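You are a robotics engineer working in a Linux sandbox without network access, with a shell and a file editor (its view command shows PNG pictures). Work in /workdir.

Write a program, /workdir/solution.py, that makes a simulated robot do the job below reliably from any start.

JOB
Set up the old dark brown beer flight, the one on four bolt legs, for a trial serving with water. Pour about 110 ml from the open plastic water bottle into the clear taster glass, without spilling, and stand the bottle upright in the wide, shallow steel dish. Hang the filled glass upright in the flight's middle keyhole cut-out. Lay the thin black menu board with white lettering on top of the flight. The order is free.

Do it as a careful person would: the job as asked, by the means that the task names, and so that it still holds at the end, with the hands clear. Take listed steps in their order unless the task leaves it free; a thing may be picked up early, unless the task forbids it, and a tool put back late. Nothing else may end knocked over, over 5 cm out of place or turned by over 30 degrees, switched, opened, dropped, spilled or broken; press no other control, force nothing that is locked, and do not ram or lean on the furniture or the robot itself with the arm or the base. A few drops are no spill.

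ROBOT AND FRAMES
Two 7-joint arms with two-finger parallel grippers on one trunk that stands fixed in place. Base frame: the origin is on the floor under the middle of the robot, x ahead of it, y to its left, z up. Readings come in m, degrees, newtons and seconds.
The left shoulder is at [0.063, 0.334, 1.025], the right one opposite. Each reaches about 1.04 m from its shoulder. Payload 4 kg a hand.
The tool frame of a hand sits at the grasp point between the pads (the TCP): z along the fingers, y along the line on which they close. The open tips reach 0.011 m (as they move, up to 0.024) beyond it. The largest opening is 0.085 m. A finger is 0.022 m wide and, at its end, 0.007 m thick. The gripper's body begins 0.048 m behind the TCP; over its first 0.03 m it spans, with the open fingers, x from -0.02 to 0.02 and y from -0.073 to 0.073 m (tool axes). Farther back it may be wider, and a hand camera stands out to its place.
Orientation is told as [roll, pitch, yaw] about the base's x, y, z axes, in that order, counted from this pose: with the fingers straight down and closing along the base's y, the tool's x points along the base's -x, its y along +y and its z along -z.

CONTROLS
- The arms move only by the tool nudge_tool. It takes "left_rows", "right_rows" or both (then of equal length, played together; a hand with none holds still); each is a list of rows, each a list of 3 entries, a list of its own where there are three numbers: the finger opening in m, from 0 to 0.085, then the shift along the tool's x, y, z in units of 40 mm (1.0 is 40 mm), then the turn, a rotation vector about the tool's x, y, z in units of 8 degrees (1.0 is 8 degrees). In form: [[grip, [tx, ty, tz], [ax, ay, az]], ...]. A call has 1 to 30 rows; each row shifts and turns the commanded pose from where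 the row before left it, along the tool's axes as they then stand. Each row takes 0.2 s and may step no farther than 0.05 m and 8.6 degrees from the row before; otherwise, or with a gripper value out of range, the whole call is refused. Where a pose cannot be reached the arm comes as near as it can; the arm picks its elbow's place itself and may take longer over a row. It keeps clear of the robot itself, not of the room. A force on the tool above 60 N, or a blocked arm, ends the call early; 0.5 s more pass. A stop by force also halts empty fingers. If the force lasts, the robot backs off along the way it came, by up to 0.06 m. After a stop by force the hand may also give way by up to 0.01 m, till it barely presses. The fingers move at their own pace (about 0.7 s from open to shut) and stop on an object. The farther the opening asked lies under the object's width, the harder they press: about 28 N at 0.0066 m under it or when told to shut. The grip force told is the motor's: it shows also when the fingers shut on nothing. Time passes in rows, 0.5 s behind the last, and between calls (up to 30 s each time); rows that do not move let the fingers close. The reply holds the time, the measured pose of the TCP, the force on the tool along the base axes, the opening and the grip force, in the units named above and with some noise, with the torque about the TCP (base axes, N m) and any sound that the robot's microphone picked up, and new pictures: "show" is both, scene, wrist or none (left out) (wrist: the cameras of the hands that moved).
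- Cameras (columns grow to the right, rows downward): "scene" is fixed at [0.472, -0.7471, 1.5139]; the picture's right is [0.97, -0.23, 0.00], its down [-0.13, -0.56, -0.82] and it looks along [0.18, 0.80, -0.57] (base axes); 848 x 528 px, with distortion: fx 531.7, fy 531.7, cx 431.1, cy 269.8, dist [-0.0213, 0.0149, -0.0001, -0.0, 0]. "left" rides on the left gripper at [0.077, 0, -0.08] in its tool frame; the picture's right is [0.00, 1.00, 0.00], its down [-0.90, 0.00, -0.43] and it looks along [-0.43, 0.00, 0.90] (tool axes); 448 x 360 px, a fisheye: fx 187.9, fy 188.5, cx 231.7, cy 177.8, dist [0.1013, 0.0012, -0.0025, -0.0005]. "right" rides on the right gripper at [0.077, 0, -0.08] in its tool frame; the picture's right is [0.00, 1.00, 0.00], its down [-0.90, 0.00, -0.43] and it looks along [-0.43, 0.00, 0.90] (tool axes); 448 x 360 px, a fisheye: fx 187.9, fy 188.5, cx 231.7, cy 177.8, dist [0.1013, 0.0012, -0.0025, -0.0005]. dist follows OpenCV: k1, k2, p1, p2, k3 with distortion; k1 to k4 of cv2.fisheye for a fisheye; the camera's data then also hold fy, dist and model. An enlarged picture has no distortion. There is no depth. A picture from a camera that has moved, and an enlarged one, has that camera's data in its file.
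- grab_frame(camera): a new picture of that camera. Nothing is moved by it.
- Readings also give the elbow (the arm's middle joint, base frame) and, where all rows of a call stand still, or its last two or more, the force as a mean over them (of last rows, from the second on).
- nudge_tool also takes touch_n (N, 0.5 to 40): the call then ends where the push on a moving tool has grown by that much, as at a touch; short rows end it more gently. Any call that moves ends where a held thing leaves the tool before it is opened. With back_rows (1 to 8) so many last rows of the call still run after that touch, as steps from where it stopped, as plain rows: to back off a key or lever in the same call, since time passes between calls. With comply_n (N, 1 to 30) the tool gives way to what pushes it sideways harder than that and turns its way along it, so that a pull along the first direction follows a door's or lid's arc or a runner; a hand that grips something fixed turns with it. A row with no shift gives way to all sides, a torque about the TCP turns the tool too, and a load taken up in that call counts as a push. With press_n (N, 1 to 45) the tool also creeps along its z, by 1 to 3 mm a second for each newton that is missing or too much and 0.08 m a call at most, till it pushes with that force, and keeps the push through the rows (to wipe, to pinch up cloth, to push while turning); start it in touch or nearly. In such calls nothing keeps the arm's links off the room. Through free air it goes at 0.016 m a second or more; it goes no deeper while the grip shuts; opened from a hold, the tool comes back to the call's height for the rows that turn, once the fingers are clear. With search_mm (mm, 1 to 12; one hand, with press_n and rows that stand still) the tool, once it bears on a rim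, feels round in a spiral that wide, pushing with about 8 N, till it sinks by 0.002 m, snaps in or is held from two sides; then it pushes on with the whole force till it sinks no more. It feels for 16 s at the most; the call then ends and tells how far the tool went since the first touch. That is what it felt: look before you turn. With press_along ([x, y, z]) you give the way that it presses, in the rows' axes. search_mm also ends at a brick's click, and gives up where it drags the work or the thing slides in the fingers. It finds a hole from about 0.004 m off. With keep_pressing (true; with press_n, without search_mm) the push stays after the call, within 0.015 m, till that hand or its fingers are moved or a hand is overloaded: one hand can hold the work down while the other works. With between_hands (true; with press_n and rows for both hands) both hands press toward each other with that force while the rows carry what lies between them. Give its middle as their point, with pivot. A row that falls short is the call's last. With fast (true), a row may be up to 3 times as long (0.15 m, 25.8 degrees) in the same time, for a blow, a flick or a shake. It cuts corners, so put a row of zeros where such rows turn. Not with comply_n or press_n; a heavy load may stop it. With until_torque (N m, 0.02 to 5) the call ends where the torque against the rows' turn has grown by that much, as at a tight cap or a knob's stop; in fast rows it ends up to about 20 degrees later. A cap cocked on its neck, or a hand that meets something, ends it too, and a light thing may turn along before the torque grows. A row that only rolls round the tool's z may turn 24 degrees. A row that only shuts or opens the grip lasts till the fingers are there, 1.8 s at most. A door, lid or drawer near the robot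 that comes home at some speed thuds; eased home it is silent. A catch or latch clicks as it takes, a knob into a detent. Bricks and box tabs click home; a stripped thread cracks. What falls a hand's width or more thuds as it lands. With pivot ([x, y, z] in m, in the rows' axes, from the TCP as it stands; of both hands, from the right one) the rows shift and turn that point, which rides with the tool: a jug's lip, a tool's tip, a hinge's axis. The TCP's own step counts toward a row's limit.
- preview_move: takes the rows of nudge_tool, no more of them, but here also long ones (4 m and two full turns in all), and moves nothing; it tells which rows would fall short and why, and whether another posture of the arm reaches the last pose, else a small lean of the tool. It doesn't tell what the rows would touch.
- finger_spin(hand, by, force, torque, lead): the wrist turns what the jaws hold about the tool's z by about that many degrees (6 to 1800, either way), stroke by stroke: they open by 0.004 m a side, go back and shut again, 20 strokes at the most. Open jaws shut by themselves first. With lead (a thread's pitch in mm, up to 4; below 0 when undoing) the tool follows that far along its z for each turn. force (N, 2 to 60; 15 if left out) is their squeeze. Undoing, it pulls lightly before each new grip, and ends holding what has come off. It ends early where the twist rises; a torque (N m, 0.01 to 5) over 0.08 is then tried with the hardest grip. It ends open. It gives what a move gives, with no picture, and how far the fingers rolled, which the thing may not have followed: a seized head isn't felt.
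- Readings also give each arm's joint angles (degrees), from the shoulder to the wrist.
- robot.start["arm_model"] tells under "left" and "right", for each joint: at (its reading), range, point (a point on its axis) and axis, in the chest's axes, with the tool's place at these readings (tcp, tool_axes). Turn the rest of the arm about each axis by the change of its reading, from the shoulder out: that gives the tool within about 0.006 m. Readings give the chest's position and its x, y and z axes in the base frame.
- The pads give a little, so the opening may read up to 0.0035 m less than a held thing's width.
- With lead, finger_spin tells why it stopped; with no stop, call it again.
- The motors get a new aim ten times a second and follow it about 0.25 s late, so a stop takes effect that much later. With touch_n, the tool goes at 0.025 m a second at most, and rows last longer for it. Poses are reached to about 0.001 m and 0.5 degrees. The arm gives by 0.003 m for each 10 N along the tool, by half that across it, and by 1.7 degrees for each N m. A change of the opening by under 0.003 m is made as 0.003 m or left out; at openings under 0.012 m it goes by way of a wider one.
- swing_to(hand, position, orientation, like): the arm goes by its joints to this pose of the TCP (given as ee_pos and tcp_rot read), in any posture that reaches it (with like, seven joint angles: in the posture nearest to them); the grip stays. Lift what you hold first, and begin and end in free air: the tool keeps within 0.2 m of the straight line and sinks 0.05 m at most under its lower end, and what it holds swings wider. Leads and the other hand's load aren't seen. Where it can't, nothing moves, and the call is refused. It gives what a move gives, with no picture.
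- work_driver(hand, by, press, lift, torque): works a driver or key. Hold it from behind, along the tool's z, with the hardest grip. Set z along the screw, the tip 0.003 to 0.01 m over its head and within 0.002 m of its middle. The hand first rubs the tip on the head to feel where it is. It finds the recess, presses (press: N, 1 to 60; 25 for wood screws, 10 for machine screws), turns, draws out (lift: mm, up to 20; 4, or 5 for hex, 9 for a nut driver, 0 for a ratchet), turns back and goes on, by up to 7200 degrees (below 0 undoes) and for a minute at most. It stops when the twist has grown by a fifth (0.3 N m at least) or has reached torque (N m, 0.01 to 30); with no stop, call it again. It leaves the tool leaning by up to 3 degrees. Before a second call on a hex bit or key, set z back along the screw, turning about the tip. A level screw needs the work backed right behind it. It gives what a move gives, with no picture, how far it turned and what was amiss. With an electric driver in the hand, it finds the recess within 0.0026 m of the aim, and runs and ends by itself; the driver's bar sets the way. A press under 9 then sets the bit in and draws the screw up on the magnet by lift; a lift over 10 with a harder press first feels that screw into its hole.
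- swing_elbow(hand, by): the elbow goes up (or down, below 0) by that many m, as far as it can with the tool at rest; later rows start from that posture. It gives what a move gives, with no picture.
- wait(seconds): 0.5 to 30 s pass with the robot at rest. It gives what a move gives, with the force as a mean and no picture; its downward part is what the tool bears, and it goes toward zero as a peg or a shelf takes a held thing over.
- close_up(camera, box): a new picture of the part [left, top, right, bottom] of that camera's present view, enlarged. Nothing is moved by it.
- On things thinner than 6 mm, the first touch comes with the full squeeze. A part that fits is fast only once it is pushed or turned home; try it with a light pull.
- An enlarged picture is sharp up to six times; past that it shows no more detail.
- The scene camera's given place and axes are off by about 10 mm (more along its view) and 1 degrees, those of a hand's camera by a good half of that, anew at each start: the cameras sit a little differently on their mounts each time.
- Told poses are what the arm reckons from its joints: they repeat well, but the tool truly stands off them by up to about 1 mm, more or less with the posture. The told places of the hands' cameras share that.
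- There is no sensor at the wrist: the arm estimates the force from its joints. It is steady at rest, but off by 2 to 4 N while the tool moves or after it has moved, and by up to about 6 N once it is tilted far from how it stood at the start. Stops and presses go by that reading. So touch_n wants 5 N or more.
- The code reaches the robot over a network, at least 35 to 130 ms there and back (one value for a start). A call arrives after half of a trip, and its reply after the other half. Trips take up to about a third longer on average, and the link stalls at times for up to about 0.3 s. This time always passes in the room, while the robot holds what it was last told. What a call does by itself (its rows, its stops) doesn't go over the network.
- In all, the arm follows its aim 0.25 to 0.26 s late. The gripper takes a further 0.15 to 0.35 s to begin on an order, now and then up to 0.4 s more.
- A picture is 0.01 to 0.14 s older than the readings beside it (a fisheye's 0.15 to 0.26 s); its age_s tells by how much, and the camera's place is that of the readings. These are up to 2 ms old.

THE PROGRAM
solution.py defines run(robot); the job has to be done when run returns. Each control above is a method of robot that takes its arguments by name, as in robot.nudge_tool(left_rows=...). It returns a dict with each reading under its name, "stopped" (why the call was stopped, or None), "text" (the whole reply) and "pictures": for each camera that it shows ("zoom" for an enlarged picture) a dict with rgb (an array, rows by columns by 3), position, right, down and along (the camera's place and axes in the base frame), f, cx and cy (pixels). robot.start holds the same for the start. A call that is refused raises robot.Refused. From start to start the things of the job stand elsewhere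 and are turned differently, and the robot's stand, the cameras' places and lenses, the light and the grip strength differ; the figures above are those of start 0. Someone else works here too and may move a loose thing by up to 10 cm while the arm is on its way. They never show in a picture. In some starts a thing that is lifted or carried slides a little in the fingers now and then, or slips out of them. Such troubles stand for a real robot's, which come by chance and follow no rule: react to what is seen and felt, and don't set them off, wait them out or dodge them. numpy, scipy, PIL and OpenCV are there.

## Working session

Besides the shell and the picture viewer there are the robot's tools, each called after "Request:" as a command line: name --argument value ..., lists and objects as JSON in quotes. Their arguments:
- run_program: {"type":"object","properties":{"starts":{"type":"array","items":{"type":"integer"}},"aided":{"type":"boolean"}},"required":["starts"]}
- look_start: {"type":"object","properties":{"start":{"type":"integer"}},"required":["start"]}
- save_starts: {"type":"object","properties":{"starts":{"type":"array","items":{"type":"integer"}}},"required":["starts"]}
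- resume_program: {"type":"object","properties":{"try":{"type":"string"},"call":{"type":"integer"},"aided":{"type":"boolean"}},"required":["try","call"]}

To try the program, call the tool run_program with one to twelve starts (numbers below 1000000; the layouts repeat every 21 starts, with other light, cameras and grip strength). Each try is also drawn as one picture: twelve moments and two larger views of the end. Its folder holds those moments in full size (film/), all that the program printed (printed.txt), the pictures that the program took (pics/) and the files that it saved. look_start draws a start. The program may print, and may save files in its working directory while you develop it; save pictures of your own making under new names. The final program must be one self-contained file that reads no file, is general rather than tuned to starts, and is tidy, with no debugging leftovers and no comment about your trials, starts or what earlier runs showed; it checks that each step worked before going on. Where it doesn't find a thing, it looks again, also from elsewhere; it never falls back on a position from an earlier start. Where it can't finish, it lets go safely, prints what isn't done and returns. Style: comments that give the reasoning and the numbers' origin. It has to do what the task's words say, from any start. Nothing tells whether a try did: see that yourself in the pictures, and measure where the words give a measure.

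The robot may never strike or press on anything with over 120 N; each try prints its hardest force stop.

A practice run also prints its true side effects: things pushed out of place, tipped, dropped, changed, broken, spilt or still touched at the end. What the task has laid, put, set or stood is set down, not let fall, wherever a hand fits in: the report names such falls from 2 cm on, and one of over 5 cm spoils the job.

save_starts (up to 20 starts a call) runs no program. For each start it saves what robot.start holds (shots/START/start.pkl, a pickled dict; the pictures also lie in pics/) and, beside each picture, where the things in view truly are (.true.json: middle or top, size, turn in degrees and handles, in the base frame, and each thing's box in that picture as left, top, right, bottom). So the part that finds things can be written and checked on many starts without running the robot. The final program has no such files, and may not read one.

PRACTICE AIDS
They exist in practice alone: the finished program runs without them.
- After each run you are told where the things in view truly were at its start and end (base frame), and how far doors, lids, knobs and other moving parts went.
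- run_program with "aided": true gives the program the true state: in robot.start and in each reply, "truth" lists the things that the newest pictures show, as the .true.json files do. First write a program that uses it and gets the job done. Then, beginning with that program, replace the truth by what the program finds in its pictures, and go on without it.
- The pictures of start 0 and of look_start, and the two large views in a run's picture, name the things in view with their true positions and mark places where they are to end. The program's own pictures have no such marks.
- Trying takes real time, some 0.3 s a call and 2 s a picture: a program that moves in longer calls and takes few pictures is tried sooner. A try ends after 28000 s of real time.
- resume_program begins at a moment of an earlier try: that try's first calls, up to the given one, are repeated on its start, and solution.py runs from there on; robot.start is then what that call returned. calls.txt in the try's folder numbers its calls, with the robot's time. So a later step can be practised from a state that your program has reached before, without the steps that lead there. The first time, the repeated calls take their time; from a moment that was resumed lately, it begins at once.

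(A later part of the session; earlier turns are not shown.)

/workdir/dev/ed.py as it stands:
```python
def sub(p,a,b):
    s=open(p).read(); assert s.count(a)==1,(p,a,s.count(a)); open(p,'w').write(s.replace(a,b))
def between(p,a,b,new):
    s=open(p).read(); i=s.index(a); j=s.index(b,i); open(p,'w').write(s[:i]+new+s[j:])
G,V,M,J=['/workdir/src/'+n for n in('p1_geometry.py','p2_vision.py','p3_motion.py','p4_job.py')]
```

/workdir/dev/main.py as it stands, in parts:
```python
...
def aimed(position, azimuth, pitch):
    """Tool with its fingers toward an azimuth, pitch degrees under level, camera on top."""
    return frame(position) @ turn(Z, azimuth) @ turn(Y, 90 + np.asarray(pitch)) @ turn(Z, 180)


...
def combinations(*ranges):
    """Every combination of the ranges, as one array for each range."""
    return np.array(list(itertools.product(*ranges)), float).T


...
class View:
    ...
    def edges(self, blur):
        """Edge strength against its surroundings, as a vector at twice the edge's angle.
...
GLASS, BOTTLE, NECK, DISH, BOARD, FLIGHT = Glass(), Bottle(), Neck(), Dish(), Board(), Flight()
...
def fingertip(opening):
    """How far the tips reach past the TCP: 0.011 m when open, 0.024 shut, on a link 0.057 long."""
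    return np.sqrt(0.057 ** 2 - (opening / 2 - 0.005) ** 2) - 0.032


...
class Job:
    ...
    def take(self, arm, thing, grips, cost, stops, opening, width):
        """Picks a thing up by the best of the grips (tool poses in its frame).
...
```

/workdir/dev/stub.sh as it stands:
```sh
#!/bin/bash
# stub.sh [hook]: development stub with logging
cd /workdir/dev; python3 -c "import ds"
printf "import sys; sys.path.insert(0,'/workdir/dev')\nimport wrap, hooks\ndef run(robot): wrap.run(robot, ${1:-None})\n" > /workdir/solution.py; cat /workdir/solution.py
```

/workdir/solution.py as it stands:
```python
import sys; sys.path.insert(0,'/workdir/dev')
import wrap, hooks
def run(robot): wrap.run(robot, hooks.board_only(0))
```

View /workdir/runs/025_start15/film.png

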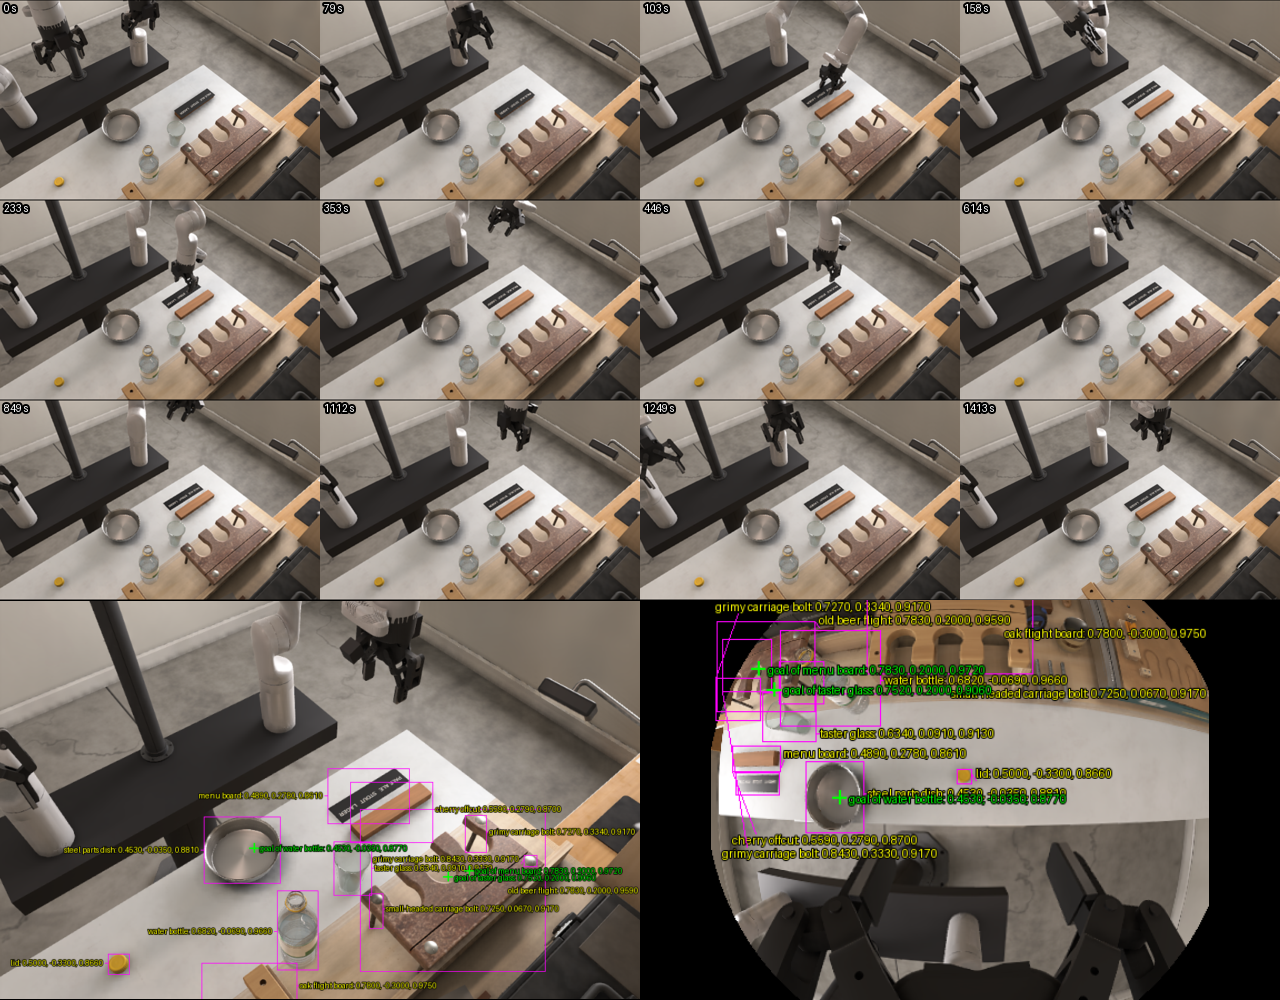

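```bash
cd /workdir/dev; python3 - <<'EOF'
from ed import *
between(J,'            # The hand leans along the board, which','        # To reach far','''            # The hand leans along the board, which keeps its camera over it and its wrist low.
            side, lean, offset = combinations((1, -1), (0, 12, 25), (0, 0.03, -0.03))
            # The tips end 5 mm under the board. Where it lies flat on something they bear on
            # that with about 15 N, and so still catch its 2 mm edges.
            reach = fingertip(width) * np.cos(np.radians(lean)) + 0.011 * np.sin(np.radians(lean))
            grips = aimed(np.c_[0 * side, side * offset, reach - 0.005], -90 * side, 90 - lean)
            cost = (25 - lean) / 5 + (0.03 - offset) / 0.03
            self.take(arm, BOARD, grips, cost, stops=(0.12, 0.05), opening=width + 0.024, width=width)
''')
EOF
python3 -c "import ds"; python3 plan_test.py q $(seq 0 20) | cut -c1-60
```

```text
0 ok 9s 14/18 0.7 | 14/162 12.3 | 37/117 0.1 | 35/117 2.2 | 
1 ok 10s 12/18 2.9 | 7/162 15.4 | 25/117 0.1 | 23/117 2.8 | 
2 ok 9s 10/18 1.4 | 7/162 15.4 | 28/117 0.1 | 26/117 2.8 | 4
3 ok 8s 14/18 0.7 | 15/162 12.3 | 37/117 0.1 | 35/117 2.2 | 
4 ok 9s 16/18 0.7 | 36/162 9.2 | 43/117 0.0 | 43/117 1.5 | 4
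5 ok 8s 14/18 0.7 | 20/162 12.3 | 37/117 0.1 | 35/117 2.2 | 
6 ok 8s 16/18 0.8 | 20/162 12.3 | 33/117 0.1 | 31/117 2.2 | 
7 ok 8s 10/18 1.4 | 7/162 15.4 | 28/117 0.1 | 26/117 2.8 | 3
8 ok 8s 12/18 3.0 | 7/162 15.4 | 25/117 0.1 | 23/117 2.8 | 4
9 ok 8s 16/18 0.8 | 26/162 12.3 | 33/117 0.1 | 31/117 2.2 | 
10 ok 6s 12/18 3.0 | 5/162 15.4 | 25/117 0.1 | 23/117 2.8 | 
11 ok 6s 16/18 0.8 | 20/162 12.3 | 33/117 0.1 | 31/117 2.2 |
12 ok 7s 16/18 0.8 | 19/162 12.3 | 33/117 0.1 | 31/117 2.2 |
13 ok 6s 16/18 0.8 | 26/162 12.3 | 33/117 0.1 | 31/117 2.2 |
14 ok 6s 18/18 2.1 | 30/162 12.3 | 30/117 0.1 | 29/117 2.3 |
15 ok 6s 18/18 2.2 | 26/162 12.3 | 30/117 0.1 | 23/117 2.9 |
16 ok 6s 18/18 2.2 | 33/162 12.3 | 30/117 0.1 | 23/117 2.9 |
17 ok 6s 16/18 0.7 | 36/162 9.2 | 43/117 0.0 | 43/117 1.5 | 
18 ok 9s 16/18 0.8 | 26/162 12.3 | 33/117 0.1 | 31/117 2.2 |
19 ok 6s 14/18 0.7 | 20/162 12.3 | 37/117 0.1 | 35/117 2.2 |
20 ok 6s 14/18 0.7 | 15/162 12.3 | 37/117 0.1 | 35/117 2.2 |
```

```bash
cd /workdir/dev; ./stub.sh
```

```text
import sys; sys.path.insert(0,'/workdir/dev')
import wrap, hooks
def run(robot): wrap.run(robot, None)
```

Request:
run_program --starts '[100,101,102,103,104,105,106,107,108,109]'

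```text
start 100: the program ran to its end; ended at 406 s after 247 calls; force stops 0; side effects: spilled 14 ml or g; something was spilt; picture: runs/026_start100/film.png
truly, at the start (base frame, m): water bottle middle [0.816, -0.037, 0.966], turned -19.0 degrees; taster glass middle [0.457, 0.171, 0.913], turned -150.0 degrees; steel parts dish middle [0.499, -0.016, 0.881], turned -46.0 degrees; old beer flight second keyhole top [0.752, 0.2, 0.906], turned -90.0 degrees; menu board middle [0.55, 0.28, 0.881], turned -90.0 degrees; old beer flight middle [0.783, 0.2, 0.959], turned -90.0 degrees; cherry offcut middle [0.55, 0.28, 0.87], turned -90.0 degrees; grimy carriage bolt middle [0.727, 0.334, 0.917], turned -90.0 degrees; lid middle [0.5, -0.33, 0.866], turned -90.0 degrees
truly, at the end (base frame, m): water bottle middle [0.5, -0.017, 0.98], turned -20.0 degrees; taster glass middle [0.75, 0.199, 0.961], turned -177.0 degrees; steel parts dish middle [0.499, -0.016, 0.881], turned -46.0 degrees; old beer flight second keyhole top [0.752, 0.199, 0.906], turned -90.0 degrees; menu board middle [0.817, 0.198, 0.97], turned -91.0 degrees; old beer flight middle [0.783, 0.2, 0.959], turned -90.0 degrees; small-headed carriage bolt middle [0.725, 0.067, 0.917], turned -90.0 degrees; grimy carriage bolt middle [0.727, 0.334, 0.917], turned -90.0 degrees; grimy carriage bolt middle [0.841, 0.075, 0.917], turned -90.0 degrees; grimy carriage bolt middle [0.843, 0.332, 0.917], turned -90.0 degrees; cherry offcut middle [0.55, 0.28, 0.87], turned -90.0 degrees; first toolbox latch middle [0.956, 0.262, 0.958], turned to -0.0 degrees (shut 0.0, open 80.0); lid middle [0.5, -0.33, 0.866], turned -90.0 degrees; second toolbox latch middle [0.956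, 0.028, 0.958], turned to -0.0 degrees (shut 0.0, open 80.0); toolbox handle middle [1.052, 0.145, 1.021], turned to -0.0 degrees (shut 0.0, open 90.0); sandpaper strip middle [0.913, 0.058, 0.86], its own corners [[0.907, 0.119, 0.86], [0.88, 0.007, 0.86], [0.919, -0.002, 0.861], [0.946, 0.109, 0.86]], 100% lying open
truly, parts that move: second toolbox latch turns from 0 (shut) to 80 (open) degrees: -0 at the start, -0 to -0 on the way, -0 at the end; first toolbox latch turns from 0 (shut) to 80 (open) degrees: -0 at the start, -0 to -0 on the way, -0 at the end; top tool drawer slides from 0 (shut) to 360 (open) mm: 0 at the start, 0 to 0 on the way, 0 at the end; middle tool drawer slides from 0 (shut) to 360 (open) mm: 0 at the start, 0 to 0 on the way, 0 at the end; toolbox handle turns from 0 (shut) to 90 (open) degrees: -0 at the start, -0 to -0 on the way, -0 at the end; toolbox lid turns from 0 (shut) to 100 (open) degrees: -0 at the start, -0 to -0 on the way, -0 at the end; work light button slides from 0 (shut) to 2 (open) mm: -0 at the start, -0 to -0 on the way, -0 at the end
Trouble while trying to hang the glass: the left arm stopped: stopped in row 7 (left hand): the held thing left the tool; the commanded pose is now the measured one.
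Done, with 114 ml in the glass.

start 101: the program ran to its end; ended at 355 s after 216 calls; force stops 0; side effects: none; picture: runs/026_start101/film.png
truly, at the start (base frame, m): water bottle middle [0.716, -0.13, 0.966], turned -4.0 degrees; taster glass middle [0.416, -0.051, 0.913], turned 132.0 degrees; steel parts dish middle [0.448, -0.22, 0.881], turned 48.0 degrees; old beer flight second keyhole top [0.702, 0.1, 0.906], turned -90.0 degrees; menu board middle [0.5, 0.18, 0.881], turned -90.0 degrees; old beer flight middle [0.733, 0.1, 0.959], turned -90.0 degrees; cherry offcut middle [0.5, 0.18, 0.87], turned -90.0 degrees; small-headed carriage bolt middle [0.675, -0.033, 0.917], turned -90.0 degrees; grimy carriage bolt middle [0.677, 0.234, 0.917], turned -90.0 degrees; lid middle [0.45, -0.43, 0.866], turned -90.0 degrees
truly, at the end (base frame, m): water bottle middle [0.45, -0.216, 0.98], turned -35.0 degrees; taster glass middle [0.7, 0.099, 0.962], turned 162.0 degrees; steel parts dish middle [0.448, -0.22, 0.881], turned 48.0 degrees; old beer flight second keyhole top [0.701, 0.099, 0.906], turned -90.0 degrees; menu board middle [0.767, 0.098, 0.97], turned -89.0 degrees; old beer flight middle [0.732, 0.099, 0.959], turned -90.0 degrees; small-headed carriage bolt middle [0.675, -0.034, 0.917], turned -90.0 degrees; grimy carriage bolt middle [0.676, 0.234, 0.917], turned -90.0 degrees; grimy carriage bolt middle [0.791, -0.026, 0.917], turned -90.0 degrees; grimy carriage bolt middle [0.792, 0.232, 0.917], turned -90.0 degrees; cherry offcut middle [0.5, 0.18, 0.87], turned -90.0 degrees; first toolbox latch middle [0.906, 0.162, 0.958], turned to -0.0 degrees (shut 0.0, open 80.0); lid middle [0.45, -0.43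, 0.866], turned -90.0 degrees; second toolbox latch middle [0.906, -0.072, 0.958], turned to -0.0 degrees (shut 0.0, open 80.0); toolbox handle middle [1.002, 0.045, 1.021], turned to -0.0 degrees (shut 0.0, open 90.0); sandpaper strip middle [0.863, -0.042, 0.86], its own corners [[0.857, 0.019, 0.86], [0.83, -0.093, 0.86], [0.868, -0.102, 0.861], [0.896, 0.009, 0.86]], 100% lying open
truly, parts that move: work light button slides from 0 (shut) to 2 (open) mm: -0 at the start, -0 to -0 on the way, -0 at the end; first toolbox latch turns from 0 (shut) to 80 (open) degrees: -0 at the start, -0 to -0 on the way, -0 at the end; toolbox handle turns from 0 (shut) to 90 (open) degrees: -0 at the start, -0 to -0 on the way, -0 at the end; second toolbox latch turns from 0 (shut) to 80 (open) degrees: -0 at the start, -0 to -0 on the way, -0 at the end; top tool drawer slides from 0 (shut) to 360 (open) mm: 0 at the start, 0 to 0 on the way, 0 at the end; middle tool drawer slides from 0 (shut) to 360 (open) mm: 0 at the start, 0 to 0 on the way, 0 at the end; toolbox lid turns from 0 (shut) to 100 (open) degrees: -0 at the start, -0 to -0 on the way, -0 at the end
Done, with 109 ml in the glass.

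start 102: the program ran to its end; ended at 408 s after 259 calls; force stops 0; side effects: none; picture: runs/026_start102/film.png
truly, at the start (base frame, m): water bottle middle [0.684, -0.118, 0.966], turned 91.0 degrees; taster glass middle [0.454, 0.128, 0.913], turned -177.0 degrees; steel parts dish middle [0.521, -0.243, 0.881], turned -158.0 degrees; old beer flight second keyhole top [0.752, 0.15, 0.906], turned -90.0 degrees; menu board middle [0.55, 0.23, 0.881], turned -90.0 degrees; old beer flight middle [0.783, 0.15, 0.959], turned -90.0 degrees; lid middle [0.5, -0.38, 0.866], turned -90.0 degrees; cherry offcut middle [0.55, 0.23, 0.87], turned -90.0 degrees; work light button middle [0.66, 0.468, 1.153], slid to -0.0 (shut 0.0, open 0.002)
truly, at the end (base frame, m): water bottle middle [0.52, -0.243, 0.98], turned 70.0 degrees; taster glass middle [0.752, 0.15, 0.962], turned -150.0 degrees; steel parts dish middle [0.521, -0.243, 0.881], turned -158.0 degrees; old beer flight second keyhole top [0.752, 0.15, 0.906], turned -90.0 degrees; menu board middle [0.82, 0.15, 0.97], turned -90.0 degrees; old beer flight middle [0.783, 0.15, 0.959], turned -90.0 degrees; grimy carriage bolt middle [0.727, 0.284, 0.917], turned -90.0 degrees; work light button middle [0.66, 0.468, 1.153], slid to -0.0 (shut 0.0, open 0.002); small-headed carriage bolt middle [0.725, 0.017, 0.917], turned -90.0 degrees; grimy carriage bolt middle [0.843, 0.283, 0.917], turned -90.0 degrees; grimy carriage bolt middle [0.841, 0.025, 0.917], turned -90.0 degrees; first toolbox latch middle [0.956, 0.212, 0.958], turned to -0.0 degrees (shut 0.0, open 80.0); cherry offcut middle [0.55, 0.23, 0.87], turned -90.0 degrees; lid middle [0.5, -0.38, 0.866], turned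 -90.0 degrees; second toolbox latch middle [0.956, -0.022, 0.958], turned to -0.0 degrees (shut 0.0, open 80.0); toolbox handle middle [1.052, 0.095, 1.021], turned to -0.0 degrees (shut 0.0, open 90.0)
truly, parts that move: work light button slides from 0 (shut) to 2 (open) mm: -0 at the start, -0 to -0 on the way, -0 at the end; first toolbox latch turns from 0 (shut) to 80 (open) degrees: -0 at the start, -0 to -0 on the way, -0 at the end; second toolbox latch turns from 0 (shut) to 80 (open) degrees: -0 at the start, -0 to -0 on the way, -0 at the end; top tool drawer slides from 0 (shut) to 360 (open) mm: 0 at the start, 0 to 0 on the way, 0 at the end; middle tool drawer slides from 0 (shut) to 360 (open) mm: 0 at the start, 0 to 0 on the way, 0 at the end; toolbox handle turns from 0 (shut) to 90 (open) degrees: -0 at the start, -0 to -0 on the way, -0 at the end; toolbox lid turns from 0 (shut) to 100 (open) degrees: -0 at the start, -0 to -0 on the way, -0 at the end; top supply drawer slides from 0 (shut) to 360 (open) mm: 0 at the start, 0 to 0 on the way, 0 at the end
Trouble while trying to pour the water: the bottle has slid by 0.011 m in the fingers.
Trouble while trying to hang the glass: the left arm stopped: stopped in row 7 (left hand): the held thing left the tool; the commanded pose is now the measured one.
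Trouble while trying to hang the glass: the glass has slid by 0.021 m in the fingers.
Done, with 107 ml in the glass.

start 103: the program ran to its end; ended at 367 s after 223 calls; force stops 0; side effects: none; picture: runs/026_start103/film.png
truly, at the start (base frame, m): water bottle middle [0.78, -0.166, 0.966], turned 69.0 degrees; taster glass middle [0.456, 0.037, 0.913], turned -129.0 degrees; steel parts dish middle [0.551, -0.253, 0.881], turned 21.0 degrees; old beer flight second keyhole top [0.752, 0.1, 0.906], turned -90.0 degrees; menu board middle [0.55, 0.18, 0.881], turned -90.0 degrees; old beer flight middle [0.783, 0.1, 0.959], turned -90.0 degrees; cherry offcut middle [0.55, 0.18, 0.87], turned -90.0 degrees; work light button middle [0.66, 0.418, 1.153], slid to -0.0 (shut 0.0, open 0.002); lid middle [0.5, -0.43, 0.866], turned -90.0 degrees
truly, at the end (base frame, m): water bottle middle [0.55, -0.252, 0.98], turned 70.0 degrees; taster glass middle [0.75, 0.097, 0.961], turned -128.0 degrees; steel parts dish middle [0.551, -0.253, 0.881], turned 21.0 degrees; old beer flight second keyhole top [0.75, 0.097, 0.906], turned -90.0 degrees; menu board middle [0.817, 0.101, 0.97], turned -89.0 degrees; old beer flight middle [0.782, 0.098, 0.959], turned -90.0 degrees; grimy carriage bolt middle [0.725, 0.232, 0.917], turned -90.0 degrees; small-headed carriage bolt middle [0.725, -0.036, 0.917], turned -90.0 degrees; grimy carriage bolt middle [0.841, -0.027, 0.917], turned -90.0 degrees; grimy carriage bolt middle [0.841, 0.231, 0.917], turned -90.0 degrees; cherry offcut middle [0.55, 0.18, 0.87], turned -90.0 degrees; first toolbox latch middle [0.956, 0.162, 0.958], turned to -0.0 degrees (shut 0.0, open 80.0); lid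 middle [0.5, -0.43, 0.866], turned -90.0 degrees; second toolbox latch middle [0.956, -0.072, 0.958], turned to -0.0 degrees (shut 0.0, open 80.0); toolbox handle middle [1.052, 0.045, 1.021], turned to -0.0 degrees (shut 0.0, open 90.0); sandpaper strip middle [0.913, -0.042, 0.86], its own corners [[0.907, 0.019, 0.86], [0.88, -0.093, 0.86], [0.918, -0.102, 0.861], [0.946, 0.009, 0.86]], 100% lying open
truly, parts that move: work light button slides from 0 (shut) to 2 (open) mm: -0 at the start, -0 to -0 on the way, -0 at the end; first toolbox latch turns from 0 (shut) to 80 (open) degrees: -0 at the start, -0 to -0 on the way, -0 at the end; second toolbox latch turns from 0 (shut) to 80 (open) degrees: -0 at the start, -0 to -0 on the way, -0 at the end; top tool drawer slides from 0 (shut) to 360 (open) mm: 0 at the start, 0 to 0 on the way, 0 at the end; middle tool drawer slides from 0 (shut) to 360 (open) mm: 0 at the start, 0 to 0 on the way, 0 at the end; toolbox lid turns from 0 (shut) to 100 (open) degrees: -0 at the start, -0 to -0 on the way, -0 at the end; toolbox handle turns from 0 (shut) to 90 (open) degrees: -0 at the start, -0 to -0 on the way, -0 at the end; top supply drawer slides from 0 (shut) to 360 (open) mm: 0 at the start, 0 to 0 on the way, 0 at the end
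Trouble while trying to hang the glass: the glass has slid by 0.017 m in the fingers.
Done, with 112 ml in the glass.

start 104: the program ran to its end; ended at 332 s after 210 calls; force stops 0; side effects: none; picture: runs/026_start104/film.png
truly, at the start (base frame, m): water bottle middle [0.772, -0.143, 0.966], turned -166.0 degrees; taster glass middle [0.632, -0.044, 0.913], turned -133.0 degrees; steel parts dish middle [0.467, -0.157, 0.881], turned -37.0 degrees; old beer flight second keyhole top [0.752, 0.1, 0.906], turned -90.0 degrees; menu board middle [0.55, 0.18, 0.881], turned -90.0 degrees; old beer flight middle [0.783, 0.1, 0.959], turned -90.0 degrees; cherry offcut middle [0.55, 0.18, 0.87], turned -90.0 degrees; lid middle [0.5, -0.43, 0.866], turned -90.0 degrees; small-headed carriage bolt middle [0.725, -0.033, 0.917], turned -90.0 degrees
truly, at the end (base frame, m): water bottle middle [0.467, -0.156, 0.98], turned 170.0 degrees; taster glass middle [0.752, 0.099, 0.963], turned -114.0 degrees; steel parts dish middle [0.467, -0.157, 0.881], turned -37.0 degrees; old beer flight second keyhole top [0.752, 0.1, 0.906], turned -90.0 degrees; menu board middle [0.818, 0.102, 0.97], turned -90.0 degrees; old beer flight middle [0.783, 0.1, 0.959], turned -90.0 degrees; small-headed carriage bolt middle [0.725, -0.033, 0.917], turned -90.0 degrees; grimy carriage bolt middle [0.727, 0.234, 0.917], turned -90.0 degrees; grimy carriage bolt middle [0.841, -0.025, 0.917], turned -90.0 degrees; grimy carriage bolt middle [0.843, 0.233, 0.917], turned -90.0 degrees; cherry offcut middle [0.55, 0.18, 0.87], turned -90.0 degrees; first toolbox latch middle [0.956, 0.162, 0.958], turned to -0.0 degrees (shut 0.0, open 80.0);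 lid middle [0.5, -0.43, 0.866], turned -90.0 degrees; second toolbox latch middle [0.956, -0.072, 0.958], turned to -0.0 degrees (shut 0.0, open 80.0); toolbox handle middle [1.052, 0.045, 1.021], turned to -0.0 degrees (shut 0.0, open 90.0); sandpaper strip middle [0.913, -0.042, 0.86], its own corners [[0.907, 0.019, 0.86], [0.88, -0.093, 0.86], [0.918, -0.102, 0.861], [0.946, 0.009, 0.86]], 100% lying open
truly, parts that move: first toolbox latch turns from 0 (shut) to 80 (open) degrees: -0 at the start, -0 to -0 on the way, -0 at the end; second toolbox latch turns from 0 (shut) to 80 (open) degrees: -0 at the start, -0 to -0 on the way, -0 at the end; toolbox handle turns from 0 (shut) to 90 (open) degrees: -0 at the start, -0 to -0 on the way, -0 at the end; top tool drawer slides from 0 (shut) to 360 (open) mm: 0 at the start, 0 to 0 on the way, 0 at the end; middle tool drawer slides from 0 (shut) to 360 (open) mm: 0 at the start, 0 to 0 on the way, 0 at the end; toolbox lid turns from 0 (shut) to 100 (open) degrees: -0 at the start, -0 to -0 on the way, -0 at the end
Done, with 106 ml in the glass.

start 105: the program ran to its end; ended at 343 s after 208 calls; force stops 0; side effects: none; picture: runs/026_start105/film.png
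truly, at the start (base frame, m): water bottle middle [0.812, -0.17, 0.966], turned -21.0 degrees; taster glass middle [0.644, 0.044, 0.913], turned 162.0 degrees; steel parts dish middle [0.53, -0.278, 0.881], turned -9.0 degrees; old beer flight second keyhole top [0.752, 0.1, 0.906], turned -90.0 degrees; menu board middle [0.55, 0.18, 0.881], turned -90.0 degrees; old beer flight middle [0.783, 0.1, 0.959], turned -90.0 degrees; cherry offcut middle [0.55, 0.18, 0.87], turned -90.0 degrees; work light button middle [0.66, 0.418, 1.153], slid to -0.0 (shut 0.0, open 0.002)
truly, at the end (base frame, m): water bottle middle [0.531, -0.277, 0.98], turned -25.0 degrees; taster glass middle [0.751, 0.1, 0.962], turned -173.0 degrees; steel parts dish middle [0.53, -0.278, 0.881], turned -9.0 degrees; old beer flight second keyhole top [0.752, 0.1, 0.906], turned -90.0 degrees; menu board middle [0.819, 0.101, 0.97], turned -90.0 degrees; old beer flight middle [0.783, 0.1, 0.959], turned -90.0 degrees; small-headed carriage bolt middle [0.725, -0.033, 0.917], turned -90.0 degrees; grimy carriage bolt middle [0.727, 0.234, 0.917], turned -90.0 degrees; grimy carriage bolt middle [0.841, -0.025, 0.917], turned -90.0 degrees; grimy carriage bolt middle [0.843, 0.233, 0.917], turned -90.0 degrees; cherry offcut middle [0.55, 0.18, 0.87], turned -90.0 degrees; first toolbox latch middle [0.956, 0.162, 0.958], turned to -0.0 degrees (shut 0.0, open 80.0); lid middle [0.5, -0.43, 0.866], turned -90.0 degrees; second toolbox latch middle [0.956, -0.072, 0.958], turned to -0.0 degrees (shut 0.0, open 80.0); toolbox handle middle [1.052, 0.045, 1.021], turned to -0.0 degrees (shut 0.0, open 90.0); sandpaper strip middle [0.913, -0.042, 0.86], its own corners [[0.907, 0.019,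 0.86], [0.88, -0.093, 0.86], [0.918, -0.102, 0.861], [0.946, 0.009, 0.86]], 100% lying open
truly, parts that move: work light button slides from 0 (shut) to 2 (open) mm: -0 at the start, -0 to -0 on the way, -0 at the end; first toolbox latch turns from 0 (shut) to 80 (open) degrees: -0 at the start, -0 to -0 on the way, -0 at the end; second toolbox latch turns from 0 (shut) to 80 (open) degrees: -0 at the start, -0 to -0 on the way, -0 at the end; toolbox handle turns from 0 (shut) to 90 (open) degrees: -0 at the start, -0 to -0 on the way, -0 at the end; top tool drawer slides from 0 (shut) to 360 (open) mm: 0 at the start, 0 to 0 on the way, 0 at the end; middle tool drawer slides from 0 (shut) to 360 (open) mm: 0 at the start, 0 to 0 on the way, 0 at the end; toolbox lid turns from 0 (shut) to 100 (open) degrees: -0 at the start, -0 to -0 on the way, -0 at the end; top supply drawer slides from 0 (shut) to 360 (open) mm: 0 at the start, 0 to 0 on the way, 0 at the end
Done, with 105 ml in the glass.

start 106: the program ran to its end; ended at 344 s after 216 calls; force stops 0; side effects: none; picture: runs/026_start106/film.png
truly, at the start (base frame, m): water bottle middle [0.832, -0.077, 0.966], turned -2.0 degrees; taster glass middle [0.492, 0.097, 0.913], turned -136.0 degrees; steel parts dish middle [0.552, -0.25, 0.881], turned -5.0 degrees; old beer flight second keyhole top [0.802, 0.15, 0.906], turned -90.0 degrees; menu board middle [0.6, 0.23, 0.881], turned -90.0 degrees; old beer flight middle [0.833, 0.15, 0.959], turned -90.0 degrees; cherry offcut middle [0.6, 0.23, 0.87], turned -90.0 degrees; lid middle [0.55, -0.38, 0.866], turned -90.0 degrees
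truly, at the end (base frame, m): water bottle middle [0.552, -0.249, 0.98], turned -49.0 degrees; taster glass middle [0.801, 0.149, 0.963], turned -136.0 degrees; steel parts dish middle [0.552, -0.25, 0.881], turned -5.0 degrees; old beer flight second keyhole top [0.801, 0.149, 0.906], turned -90.0 degrees; menu board middle [0.869, 0.148, 0.97], turned -90.0 degrees; old beer flight middle [0.832, 0.149, 0.959], turned -90.0 degrees; small-headed carriage bolt middle [0.775, 0.016, 0.917], turned -90.0 degrees; grimy carriage bolt middle [0.777, 0.284, 0.917], turned -90.0 degrees; grimy carriage bolt middle [0.891, 0.024, 0.917], turned -90.0 degrees; grimy carriage bolt middle [0.892, 0.282, 0.917], turned -90.0 degrees; work light button middle [0.71, 0.468, 1.153], slid to -0.0 (shut 0.0, open 0.002); cherry offcut middle [0.6, 0.23, 0.87], turned -90.0 degrees; first toolbox latch middle [1.006, 0.211, 0.958], turned to -0.0 degrees (shut 0.0, open 80.0); lid middle [0.55, -0.38, 0.866], turned -90.0 degrees; second toolbox latch middle [1.006, -0.022, 0.958], turned to -0.0 degrees (shut 0.0, open 80.0); toolbox handle middle [1.102, 0.095, 1.021], turned to -0.0 degrees (shut 0.0, open 90.0)
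truly, parts that move: work light button slides from 0 (shut) to 2 (open) mm: -0 at the start, -0 to -0 on the way, -0 at the end; first toolbox latch turns from 0 (shut) to 80 (open) degrees: -0 at the start, -0 to -0 on the way, -0 at the end; second toolbox latch turns from 0 (shut) to 80 (open) degrees: -0 at the start, -0 to -0 on the way, -0 at the end; top tool drawer slides from 0 (shut) to 360 (open) mm: 0 at the start, 0 to 0 on the way, 0 at the end; middle tool drawer slides from 0 (shut) to 360 (open) mm: 0 at the start, 0 to 0 on the way, 0 at the end; toolbox handle turns from 0 (shut) to 90 (open) degrees: -0 at the start, -0 to -0 on the way, -0 at the end; toolbox lid turns from 0 (shut) to 100 (open) degrees: -0 at the start, -0 to -0 on the way, -0 at the end; top supply drawer slides from 0 (shut) to 360 (open) mm: 0 at the start, 0 to 0 on the way, 0 at the end
Done, with 110 ml in the glass.

start 107: the program ran to its end; ended at 342 s after 212 calls; force stops 0; side effects: none; picture: runs/026_start107/film.png
truly, at the start (base frame, m): water bottle middle [0.813, -0.141, 0.966], turned 91.0 degrees; taster glass middle [0.485, 0.066, 0.913], turned -23.0 degrees; steel parts dish middle [0.518, -0.195, 0.881], turned -113.0 degrees; old beer flight second keyhole top [0.802, 0.1, 0.906], turned -90.0 degrees; menu board middle [0.6, 0.18, 0.881], turned -90.0 degrees; old beer flight middle [0.833, 0.1, 0.959], turned -90.0 degrees; cherry offcut middle [0.6, 0.18, 0.87], turned -90.0 degrees
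truly, at the end (base frame, m): water bottle middle [0.518, -0.194, 0.98], turned 57.0 degrees; taster glass middle [0.801, 0.099, 0.961], turned -23.0 degrees; steel parts dish middle [0.518, -0.195, 0.881], turned -113.0 degrees; old beer flight second keyhole top [0.802, 0.1, 0.906], turned -90.0 degrees; menu board middle [0.869, 0.099, 0.97], turned -90.0 degrees; old beer flight middle [0.833, 0.1, 0.959], turned -90.0 degrees; grimy carriage bolt middle [0.777, 0.234, 0.917], turned -90.0 degrees; small-headed carriage bolt middle [0.775, -0.033, 0.917], turned -90.0 degrees; grimy carriage bolt middle [0.891, -0.025, 0.917], turned -90.0 degrees; grimy carriage bolt middle [0.893, 0.233, 0.917], turned -90.0 degrees; cherry offcut middle [0.6, 0.18, 0.87], turned -90.0 degrees; first toolbox latch middle [1.006, 0.161, 0.958], turned to -0.0 degrees (shut 0.0, open 80.0); second toolbox latch middle [1.006, -0.072, 0.958], turned to -0.0 degrees (shut 0.0, open 80.0); lid middle [0.55, -0.43, 0.866], turned -90.0 degrees; sandpaper strip middle [0.963, -0.042, 0.86], its own corners [[0.957, 0.019, 0.86], [0.93, -0.093, 0.86], [0.968, -0.102, 0.861], [0.996, 0.009, 0.86]], 100% lying open; thin walnut strip middle [0.993, -0.005, 0.863], turned -91.0 degrees
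truly, parts that move: work light button slides from 0 (shut) to 2 (open) mm: -0 at the start, -0 to -0 on the way, -0 at the end; first toolbox latch turns from 0 (shut) to 80 (open) degrees: -0 at the start, -0 to -0 on the way, -0 at the end; second toolbox latch turns from 0 (shut) to 80 (open) degrees: -0 at the start, -0 to -0 on the way, -0 at the end; top tool drawer slides from 0 (shut) to 360 (open) mm: 0 at the start, 0 to 0 on the way, 0 at the end; middle tool drawer slides from 0 (shut) to 360 (open) mm: 0 at the start, 0 to 0 on the way, 0 at the end; toolbox lid turns from 0 (shut) to 100 (open) degrees: -0 at the start, -0 to -0 on the way, -0 at the end; toolbox handle turns from 0 (shut) to 90 (open) degrees: -0 at the start, -0 to -0 on the way, -0 at the end
Done, with 110 ml in the glass.

start 108: the program ran to its end; ended at 1446 s after 803 calls; force stops 0; side effects: glass tipped; spilled 117 ml or g; glass was dropped, not set down; something was spilt; picture: runs/026_start108/film.png
truly, at the start (base frame, m): water bottle middle [0.693, -0.116, 0.966], turned 135.0 degrees; taster glass middle [0.562, -0.024, 0.913], turned 34.0 degrees; steel parts dish middle [0.466, -0.237, 0.881], turned 27.0 degrees; old beer flight second keyhole top [0.752, 0.1, 0.906], turned -90.0 degrees; menu board middle [0.55, 0.18, 0.881], turned -90.0 degrees; old beer flight middle [0.783, 0.1, 0.959], turned -90.0 degrees; cherry offcut middle [0.55, 0.18, 0.87], turned -90.0 degrees; work light button middle [0.66, 0.418, 1.153], slid to -0.0 (shut 0.0, open 0.002)
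truly, at the end (base frame, m): water bottle middle [0.462, -0.235, 0.98], turned 168.0 degrees; taster glass middle [0.621, 0.024, 0.887], turned -29.0 degrees; steel parts dish middle [0.466, -0.237, 0.881], turned 27.0 degrees; old beer flight second keyhole top [0.752, 0.1, 0.906], turned -90.0 degrees; menu board middle [0.819, 0.105, 0.97], turned -90.0 degrees; old beer flight middle [0.783, 0.1, 0.959], turned -90.0 degrees; oak flight board middle [0.78, -0.4, 0.975], turned -90.0 degrees; small-headed carriage bolt middle [0.725, -0.033, 0.917], turned -90.0 degrees; grimy carriage bolt middle [0.841, -0.025, 0.917], turned -90.0 degrees; second toolbox latch middle [0.956, -0.072, 0.958], turned to -0.0 degrees (shut 0.0, open 80.0); assembly cradle middle [0.78, -0.4, 0.912], turned -90.0 degrees; lid middle [0.5, -0.43, 0.866], turned -90.0 degrees; sandpaper strip middle [0.913, -0.041, 0.86], its own corners [[0.907, 0.019, 0.86], [0.88, -0.092, 0.86], [0.919, -0.102, 0.861], [0.946, 0.01, 0.86]], 100% lying open; sanding block middle [0.908, -0.4, 0.875], turned -87.0 degrees; thin walnut strip middle [0.943, -0.005, 0.863], turned -91.0 degrees; toolbox handle middle [1.052, 0.045, 1.021], turned to -0.0 degrees (shut 0.0, open 90.0)
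truly, parts that move: work light button slides from 0 (shut) to 2 (open) mm: -0 at the start, -0 to -0 on the way, -0 at the end; first toolbox latch turns from 0 (shut) to 80 (open) degrees: -0 at the start, -0 to -0 on the way, -0 at the end; second toolbox latch turns from 0 (shut) to 80 (open) degrees: -0 at the start, -0 to -0 on the way, -0 at the end; toolbox handle turns from 0 (shut) to 90 (open) degrees: -0 at the start, -0 to -0 on the way, -0 at the end; top tool drawer slides from 0 (shut) to 360 (open) mm: 0 at the start, 0 to 0 on the way, 0 at the end; middle tool drawer slides from 0 (shut) to 360 (open) mm: 0 at the start, 0 to 0 on the way, 0 at the end; toolbox lid turns from 0 (shut) to 100 (open) degrees: -0 at the start, -0 to -0 on the way, -0 at the end; top supply drawer slides from 0 (shut) to 360 (open) mm: 0 at the start, 0 to 0 on the way, 0 at the end
Trouble while trying to hang the glass: the left arm stopped: stopped in row 8 (left hand): the held thing left the tool; the commanded pose is now the measured one.
Trouble while trying to hang the glass: the glass does not show from any side.
Trouble while trying to hang the glass: the glass does not show from any side.
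Trouble while trying to hang the glass: the glass does not show from any side.
Trouble while trying to hang the glass: the glass does not show from any side.
Trouble while trying to hang the glass: the glass does not show from any side.
Trouble while trying to hang the glass: there is no clear way to take the glass.
Trouble while trying to hang the glass: there is no clear way to take the glass.
Trouble while trying to hang the glass: the glass does not show from any side.
Trouble while trying to hang the glass: the glass does not show from any side.
Trouble while trying to hang the glass: the glass does not show from any side.
Trouble while trying to hang the glass: the glass does not show from any side.
Trouble while trying to hang the glass: the glass does not show from any side.
Trouble while trying to hang the glass: the glass does not show from any side.
Trouble while trying to hang the glass: the glass does not show from any side.
Trouble while trying to hang the glass: the glass is no longer where it was.
Trouble while trying to hang the glass: the glass does not show from any side.
Trouble while trying to hang the glass: the glass does not show from any side.
Trouble while trying to hang the glass: there is no clear way to take the glass.
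Trouble while trying to hang the glass: there is no clear way to take the glass.
Trouble while trying to hang the glass: the glass does not show from any side.
Trouble while trying to hang the glass: the glass does not show from any side.
Trouble while trying to hang the glass: the glass does not show from any side.
Trouble while trying to hang the glass: the glass does not show from any side.
Not done: hang the glass.

start 109: the program ran to its end; ended at 1703 s after 828 calls; force stops 1, the hardest at 60 N; side effects: none; picture: runs/026_start109/film.png
truly, at the start (base frame, m): water bottle middle [0.721, -0.126, 0.966], turned 81.0 degrees; taster glass middle [0.419, -0.111, 0.913], turned 69.0 degrees; steel parts dish middle [0.458, -0.283, 0.881], turned -51.0 degrees; old beer flight second keyhole top [0.702, 0.1, 0.906], turned -90.0 degrees; menu board middle [0.5, 0.18, 0.881], turned -90.0 degrees; old beer flight middle [0.733, 0.1, 0.959], turned -90.0 degrees; cherry offcut middle [0.5, 0.18, 0.87], turned -90.0 degrees; lid middle [0.45, -0.43, 0.866], turned -90.0 degrees; grimy carriage bolt middle [0.677, 0.234, 0.917], turned -90.0 degrees; small-headed carriage bolt middle [0.675, -0.033, 0.917], turned -90.0 degrees
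truly, at the end (base frame, m): water bottle middle [0.456, -0.28, 0.98], turned 30.0 degrees; taster glass middle [0.406, -0.078, 0.913], turned 80.0 degrees; steel parts dish middle [0.458, -0.283, 0.881], turned -51.0 degrees; old beer flight second keyhole top [0.703, 0.099, 0.906], turned -90.0 degrees; menu board middle [0.681, 0.079, 0.97], turned -92.0 degrees; old beer flight middle [0.734, 0.099, 0.959], turned -90.0 degrees; lid middle [0.45, -0.43, 0.866], turned -90.0 degrees; small-headed carriage bolt middle [0.676, -0.034, 0.917], turned -90.0 degrees; cherry offcut middle [0.504, 0.177, 0.87], turned -96.0 degrees; oak flight board middle [0.73, -0.4, 0.975], turned -90.0 degrees; assembly cradle middle [0.73, -0.4, 0.912], turned -90.0 degrees
truly, parts that move: work light button slides from 0 (shut) to 2 (open) mm: -0 at the start, -0 to -0 on the way, -0 at the end; first toolbox latch turns from 0 (shut) to 80 (open) degrees: -0 at the start, -0 to -0 on the way, -0 at the end; toolbox handle turns from 0 (shut) to 90 (open) degrees: -0 at the start, -0 to -0 on the way, -0 at the end; second toolbox latch turns from 0 (shut) to 80 (open) degrees: -0 at the start, -0 to -0 on the way, -0 at the end; top tool drawer slides from 0 (shut) to 360 (open) mm: 0 at the start, 0 to 0 on the way, 0 at the end; middle tool drawer slides from 0 (shut) to 360 (open) mm: 0 at the start, 0 to 0 on the way, 0 at the end; toolbox lid turns from 0 (shut) to 100 (open) degrees: -0 at the start, -0 to -0 on the way, -0 at the end; top supply drawer slides from 0 (shut) to 360 (open) mm: 0 at the start, 0 to 0 on the way, 0 at the end
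rying to lay the menu board on the flight: there is no clear way to take the menu board.
Trouble while trying to lay the menu board on the flight: there is no clear way to take the menu board.
Trouble while trying to lay the menu board on the flight: there is no clear way to take the menu board.
Trouble while trying to lay the menu board on the flight: there is no clear way to take the menu board.
Trouble while trying to lay the menu board on the flight: there is no clear way to take the menu board.
Trouble while trying to lay the menu board on the flight: there is no clear way to take the menu board.
Trouble while trying to lay the menu board on the flight: there is no clear way to take the menu board.
Trouble while trying to lay the menu board on the flight: there is no clear way to take the menu board.
Trouble while trying to lay the menu board on the flight: there is no clear way to take the menu board.
Trouble while trying to lay the menu board on the flight: there is no clear way to take the menu board.
Trouble while trying to lay the menu board on the flight: there is no clear way to take the menu board.
Trouble while trying to hang the glass: the glass has slid by 0.008 m in the fingers.
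Trouble while trying to hang the glass: the left arm stopped: it fell short by 0.017 m and 1 degrees.
Trouble while trying to hang the glass: the left arm stopped: it fell short by 0.017 m and 1 degrees.
Trouble while trying to hang the glass: the glass has slid by 0.014 m in the fingers.
Trouble while trying to hang the glass: the glass has slid by 0.009 m in the fingers.
Trouble while trying to hang the glass: the left arm stopped: stopped in row 16 (left hand): the arm was blocked; the commanded pose is now the measured one.
Trouble while trying to hang the glass: the left arm stopped: stopped in row 16 (left hand): the arm was blocked; the commanded pose is now the measured one.
Trouble while trying to hang the glass: the left arm stopped: stopped in row 16 (left hand): the arm was blocked; the commanded pose is now the measured one.
Trouble while trying to hang the glass: the left arm stopped: it fell short by 0.028 m and 2 degrees.
Trouble while trying to hang the glass: the left arm stopped: it fell short by 0.028 m and 2 degrees.
Trouble while trying to hang the glass: the glass has slid by 0.018 m in the fingers.
Trouble while trying to hang the glass: there is no clear way to put the glass down.
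Not done: lay the menu board on the flight; hang the glass.
```

```bash
cd /workdir/dev; for s in 100 102 103 108; do echo "=== $s"; awk '/take the glass/{f=1} f' ../runs/026_start$s/log.txt | grep -v -E "swing|watch the|park the|look for|grip check" | sed -E 's/joints \[.*//; s/ +/ /g' | cut -c1-160 | head -24; done
```

```text
=== 100
c183 294.5 take the glass: 42 of 60, cost 1.6
c183 294.5 grip az -70 pitch 35 
c189 305.8 [54] detect glass at 0.860: 1.10 / 0.20 pos [0.456 0.1714 0.8604]
c192 308.4 [55] detect glass at 0.860: 1.10 / 0.19 pos [0.4566 0.1704 0.8604]
c194 312.3 width 0.0644 force 30.9
c195 314.1 put the glass down: 78 of 117, cost 2.4
c195 314.1 put spot 5 level 0.14 swerve 0.00 az -30 lean 0
c196 316.5 STOPPED nudge_tool: stopped in row 7 (left hand): the held thing left the tool; the commanded pose is now the measured one
c196 316.5 Trouble while trying to hang the glass: the left arm stopped: stopped in row 7 (left hand): the held thing left the tool; the commanded pose is now t
c212 344.1 [56] detect glass at 0.860: 0.40 / 0.20 pos [0.4712 0.1796 0.8604]
c216 349.9 [57] detect glass at 0.860: 0.41 / 0.24 pos [0.4712 0.1796 0.8604]
c216 349.9 take the glass: 41 of 60, cost 1.2
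c216 349.9 grip az 40 pitch 25 
c220 356.6 [58] detect glass at 0.860: 0.75 / 0.00 pos [0.4722 0.1792 0.8604]
c223 359.2 [59] detect glass at 0.860: 0.80 / 0.25 pos [0.4722 0.1796 0.8604]
c225 363.3 width 0.0644 force 31.0
c226 365.2 put the glass down: 43 of 117, cost 2.4
c226 365.2 put spot 10 level 0.14 swerve 0.00 az 20 lean 0
c228 373.1 route cost 0.0; watch az 80 pitch 30 at [ 0.74 -0.06 1.17] cost 1.4
c232 380.3 [60] detect flight at 0.860: 0.75 / 0.45 pos [0.7823 0.1981 0.8604]
c235 382.9 glass score 0.57
c235 382.9 [61] in hand glass shift [-0. 0.3 -0. ] turn 0.4 width 0.0644 pos [0.7504 0.1981 0.9989]
c239 388.4 glass score 0.53
c239 388.4 [62] in hand glass shift [ 0.2 0.3 -0.2] turn 1.9 width 0.0644 pos [0.7538 0.1994 0.9254]
=== 102
c190 290.8 take the glass: 44 of 60, cost 1.6
c190 290.8 grip az 20 pitch 35 
c196 302.1 [54] detect glass at 0.860: 0.98 / 0.18 pos [0.4548 0.128 0.8595]
c199 304.5 [55] detect glass at 0.860: 0.68 / 0.17 pos [0.4562 0.1288 0.8595]
c201 308.4 width 0.0657 force 40.3
c202 310.2 put the glass down: 85 of 117, cost 2.0
c202 310.2 put spot 10 level 0.14 swerve 0.00 az 20 lean 0
c203 312.5 STOPPED nudge_tool: stopped in row 7 (left hand): the held thing left the tool; the commanded pose is now the measured one
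c203 312.5 Trouble while trying to hang the glass: the left arm stopped: stopped in row 7 (left hand): the held thing left the tool; the commanded pose is now t
c219 337.3 [56] detect glass at 0.860: 0.57 / 0.24 pos [0.4627 0.1113 0.8595]
c219 337.3 take the glass: 41 of 60, cost 1.3
c219 337.3 grip az -70 pitch 35 
c223 343.5 [57] detect glass at 0.860: 0.76 / 0.00 pos [0.4613 0.1095 0.8595]
c226 346.1 [58] detect glass at 0.860: 0.54 / 0.16 pos [0.4641 0.1099 0.8595]
c228 350.1 width 0.0657 force 39.6
c229 351.8 put the glass down: 82 of 117, cost 2.5
c229 351.8 put spot 4 level 0.14 swerve 0.00 az -40 lean 0
c231 360.0 route cost 0.0; watch az 80 pitch 30 at [ 0.74 -0.11 1.17] cost 1.4
c235 367.2 [59] detect flight at 0.860: 0.57 / 0.36 pos [0.7836 0.1492 0.8595]
c238 369.7 glass score 0.46
c238 369.7 [60] in hand glass shift [-19.5 -1.6 8.7] turn 4.4 width 0.0660 pos [0.7561 0.1491 0.9774]
c238 369.7 Trouble while trying to hang the glass: the glass has slid by 0.021 m in the fingers.
c239 375.3 put the glass down: 97 of 117, cost 1.7
c239 375.3 put spot 5 level 0.14 swerve 0.00 az -30 lean 0
=== 103
c183 290.1 take the glass: 41 of 60, cost 1.3
c183 290.1 grip az 0 pitch 35 
c187 299.4 [55] detect glass at 0.860: 0.87 / 0.18 pos [0.4556 0.037 0.8599]
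c190 302.0 [56] detect glass at 0.860: 0.83 / 0.17 pos [0.4556 0.0366 0.8599]
c192 306.1 width 0.0640 force 23.9
c193 307.9 put the glass down: 85 of 117, cost 2.0
c193 307.9 put spot 8 level 0.14 swerve 0.00 az 0 lean 0
c195 316.1 route cost 0.0; watch az 60 pitch 30 at [ 0.65 -0.12 1.17] cost 1.4
c199 323.9 [57] detect flight at 0.860: 0.75 / 0.45 pos [0.7818 0.0988 0.8599]
c202 326.5 glass score 0.45
c202 326.5 [58] in hand glass shift [-13.3 1.6 11.2] turn 3.1 width 0.0648 pos [0.7561 0.0984 0.9819]
c202 326.5 Trouble while trying to hang the glass: the glass has slid by 0.017 m in the fingers.
c203 332.7 put the glass down: 86 of 117, cost 1.7
c203 332.7 put spot 8 level 0.14 swerve 0.00 az 0 lean 0
c204 334.5 route cost 0.0; watch az 60 pitch 30 at [ 0.65 -0.13 1.17] cost 1.4
c208 342.3 [59] detect flight at 0.860: 0.73 / 0.46 pos [0.782 0.0986 0.8599]
c211 344.8 glass score 0.43
c211 344.8 [60] in hand glass shift [0. 0.2 0. ] turn 0.4 width 0.0648 pos [0.7512 0.0988 0.9991]
c215 350.2 glass score 0.45
c215 350.2 [61] in hand glass shift [0.3 0.4 0.1] turn 0.4 width 0.0648 pos [0.7522 0.0998 0.9261]
c217 354.9 down: aim -0.0020 real -0.0013 force [1.5, 0.2, 0.4]
c221 359.8 [62] detect glass at 0.909: 0.46 / 0.00 pos [0.7524 0.1 0.9089]
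c223 367.3 Done, with 112 ml in the glass.
c223 367.3 end cpu 103
=== 108
c188 288.6 take the glass: 43 of 60, cost 1.0
c188 288.6 grip az -20 pitch 35 
c192 296.5 [60] detect glass at 0.862: 0.83 / 0.23 pos [ 0.5606 -0.0234 0.8619]
c195 299.1 [61] detect glass at 0.862: 0.56 / 0.11 pos [ 0.5612 -0.024 0.8619]
c197 303.2 width 0.0648 force 41.3
c198 305.0 put the glass down: 79 of 117, cost 2.2
c198 305.0 put spot 8 level 0.14 swerve 0.00 az -0 lean 0
c199 307.4 STOPPED nudge_tool: stopped in row 8 (left hand): the held thing left the tool; the commanded pose is now the measured one
c199 307.4 Trouble while trying to hang the glass: the left arm stopped: stopped in row 8 (left hand): the held thing left the tool; the commanded pose is now t
c215 331.8 [62] detect glass at 0.862: 0.25 / 0.18 pos [0.5505 0.0932 0.8619]
c221 345.1 [63] detect glass at 0.862: 0.28 / 0.17 pos [0.5455 0.0896 0.8619]
c225 350.5 [64] detect glass at 0.862: 0.30 / 0.20 pos [0.5459 0.0892 0.8619]
c225 350.5 [65] detect glass at 0.862: 0.48 / 0.32 pos [0.852 0.4134 0.8619]
c225 350.5 Trouble while trying to hang the glass: the glass does not show from any side.
c237 369.9 [66] detect glass at 0.862: 0.27 / 0.26 pos [0.9584 0.3768 0.8619]
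c241 373.1 [67] detect glass at 0.862: 0.24 / 0.23 pos [0.9 0.434 0.8619]
c245 381.6 [68] detect glass at 0.862: 0.25 / 0.25 pos [0.9006 0.434 0.8619]
c245 381.6 [69] detect glass at 0.862: 0.43 / 0.30 pos [0.55 0.1836 0.8619]
c245 381.6 Trouble while trying to hang the glass: the glass does not show from any side.
c259 411.2 [70] detect glass at 0.862: 0.15 / 0.14 pos [0.546 0.2616 0.8619]
c263 416.1 [71] detect glass at 0.862: 0.15 / 0.15 pos [0.5432 0.263 0.8619]
c269 430.0 [72] detect glass at 0.862: 0.15 / 0.15 pos [0.5926 0.2156 0.8619]
c269 430.0 [73] detect glass at 0.862: 0.47 / 0.40 pos [ 0.3736 -0.3386 0.8619]
c269 430.0 Trouble while trying to hang the glass: the glass does not show from any side.
```

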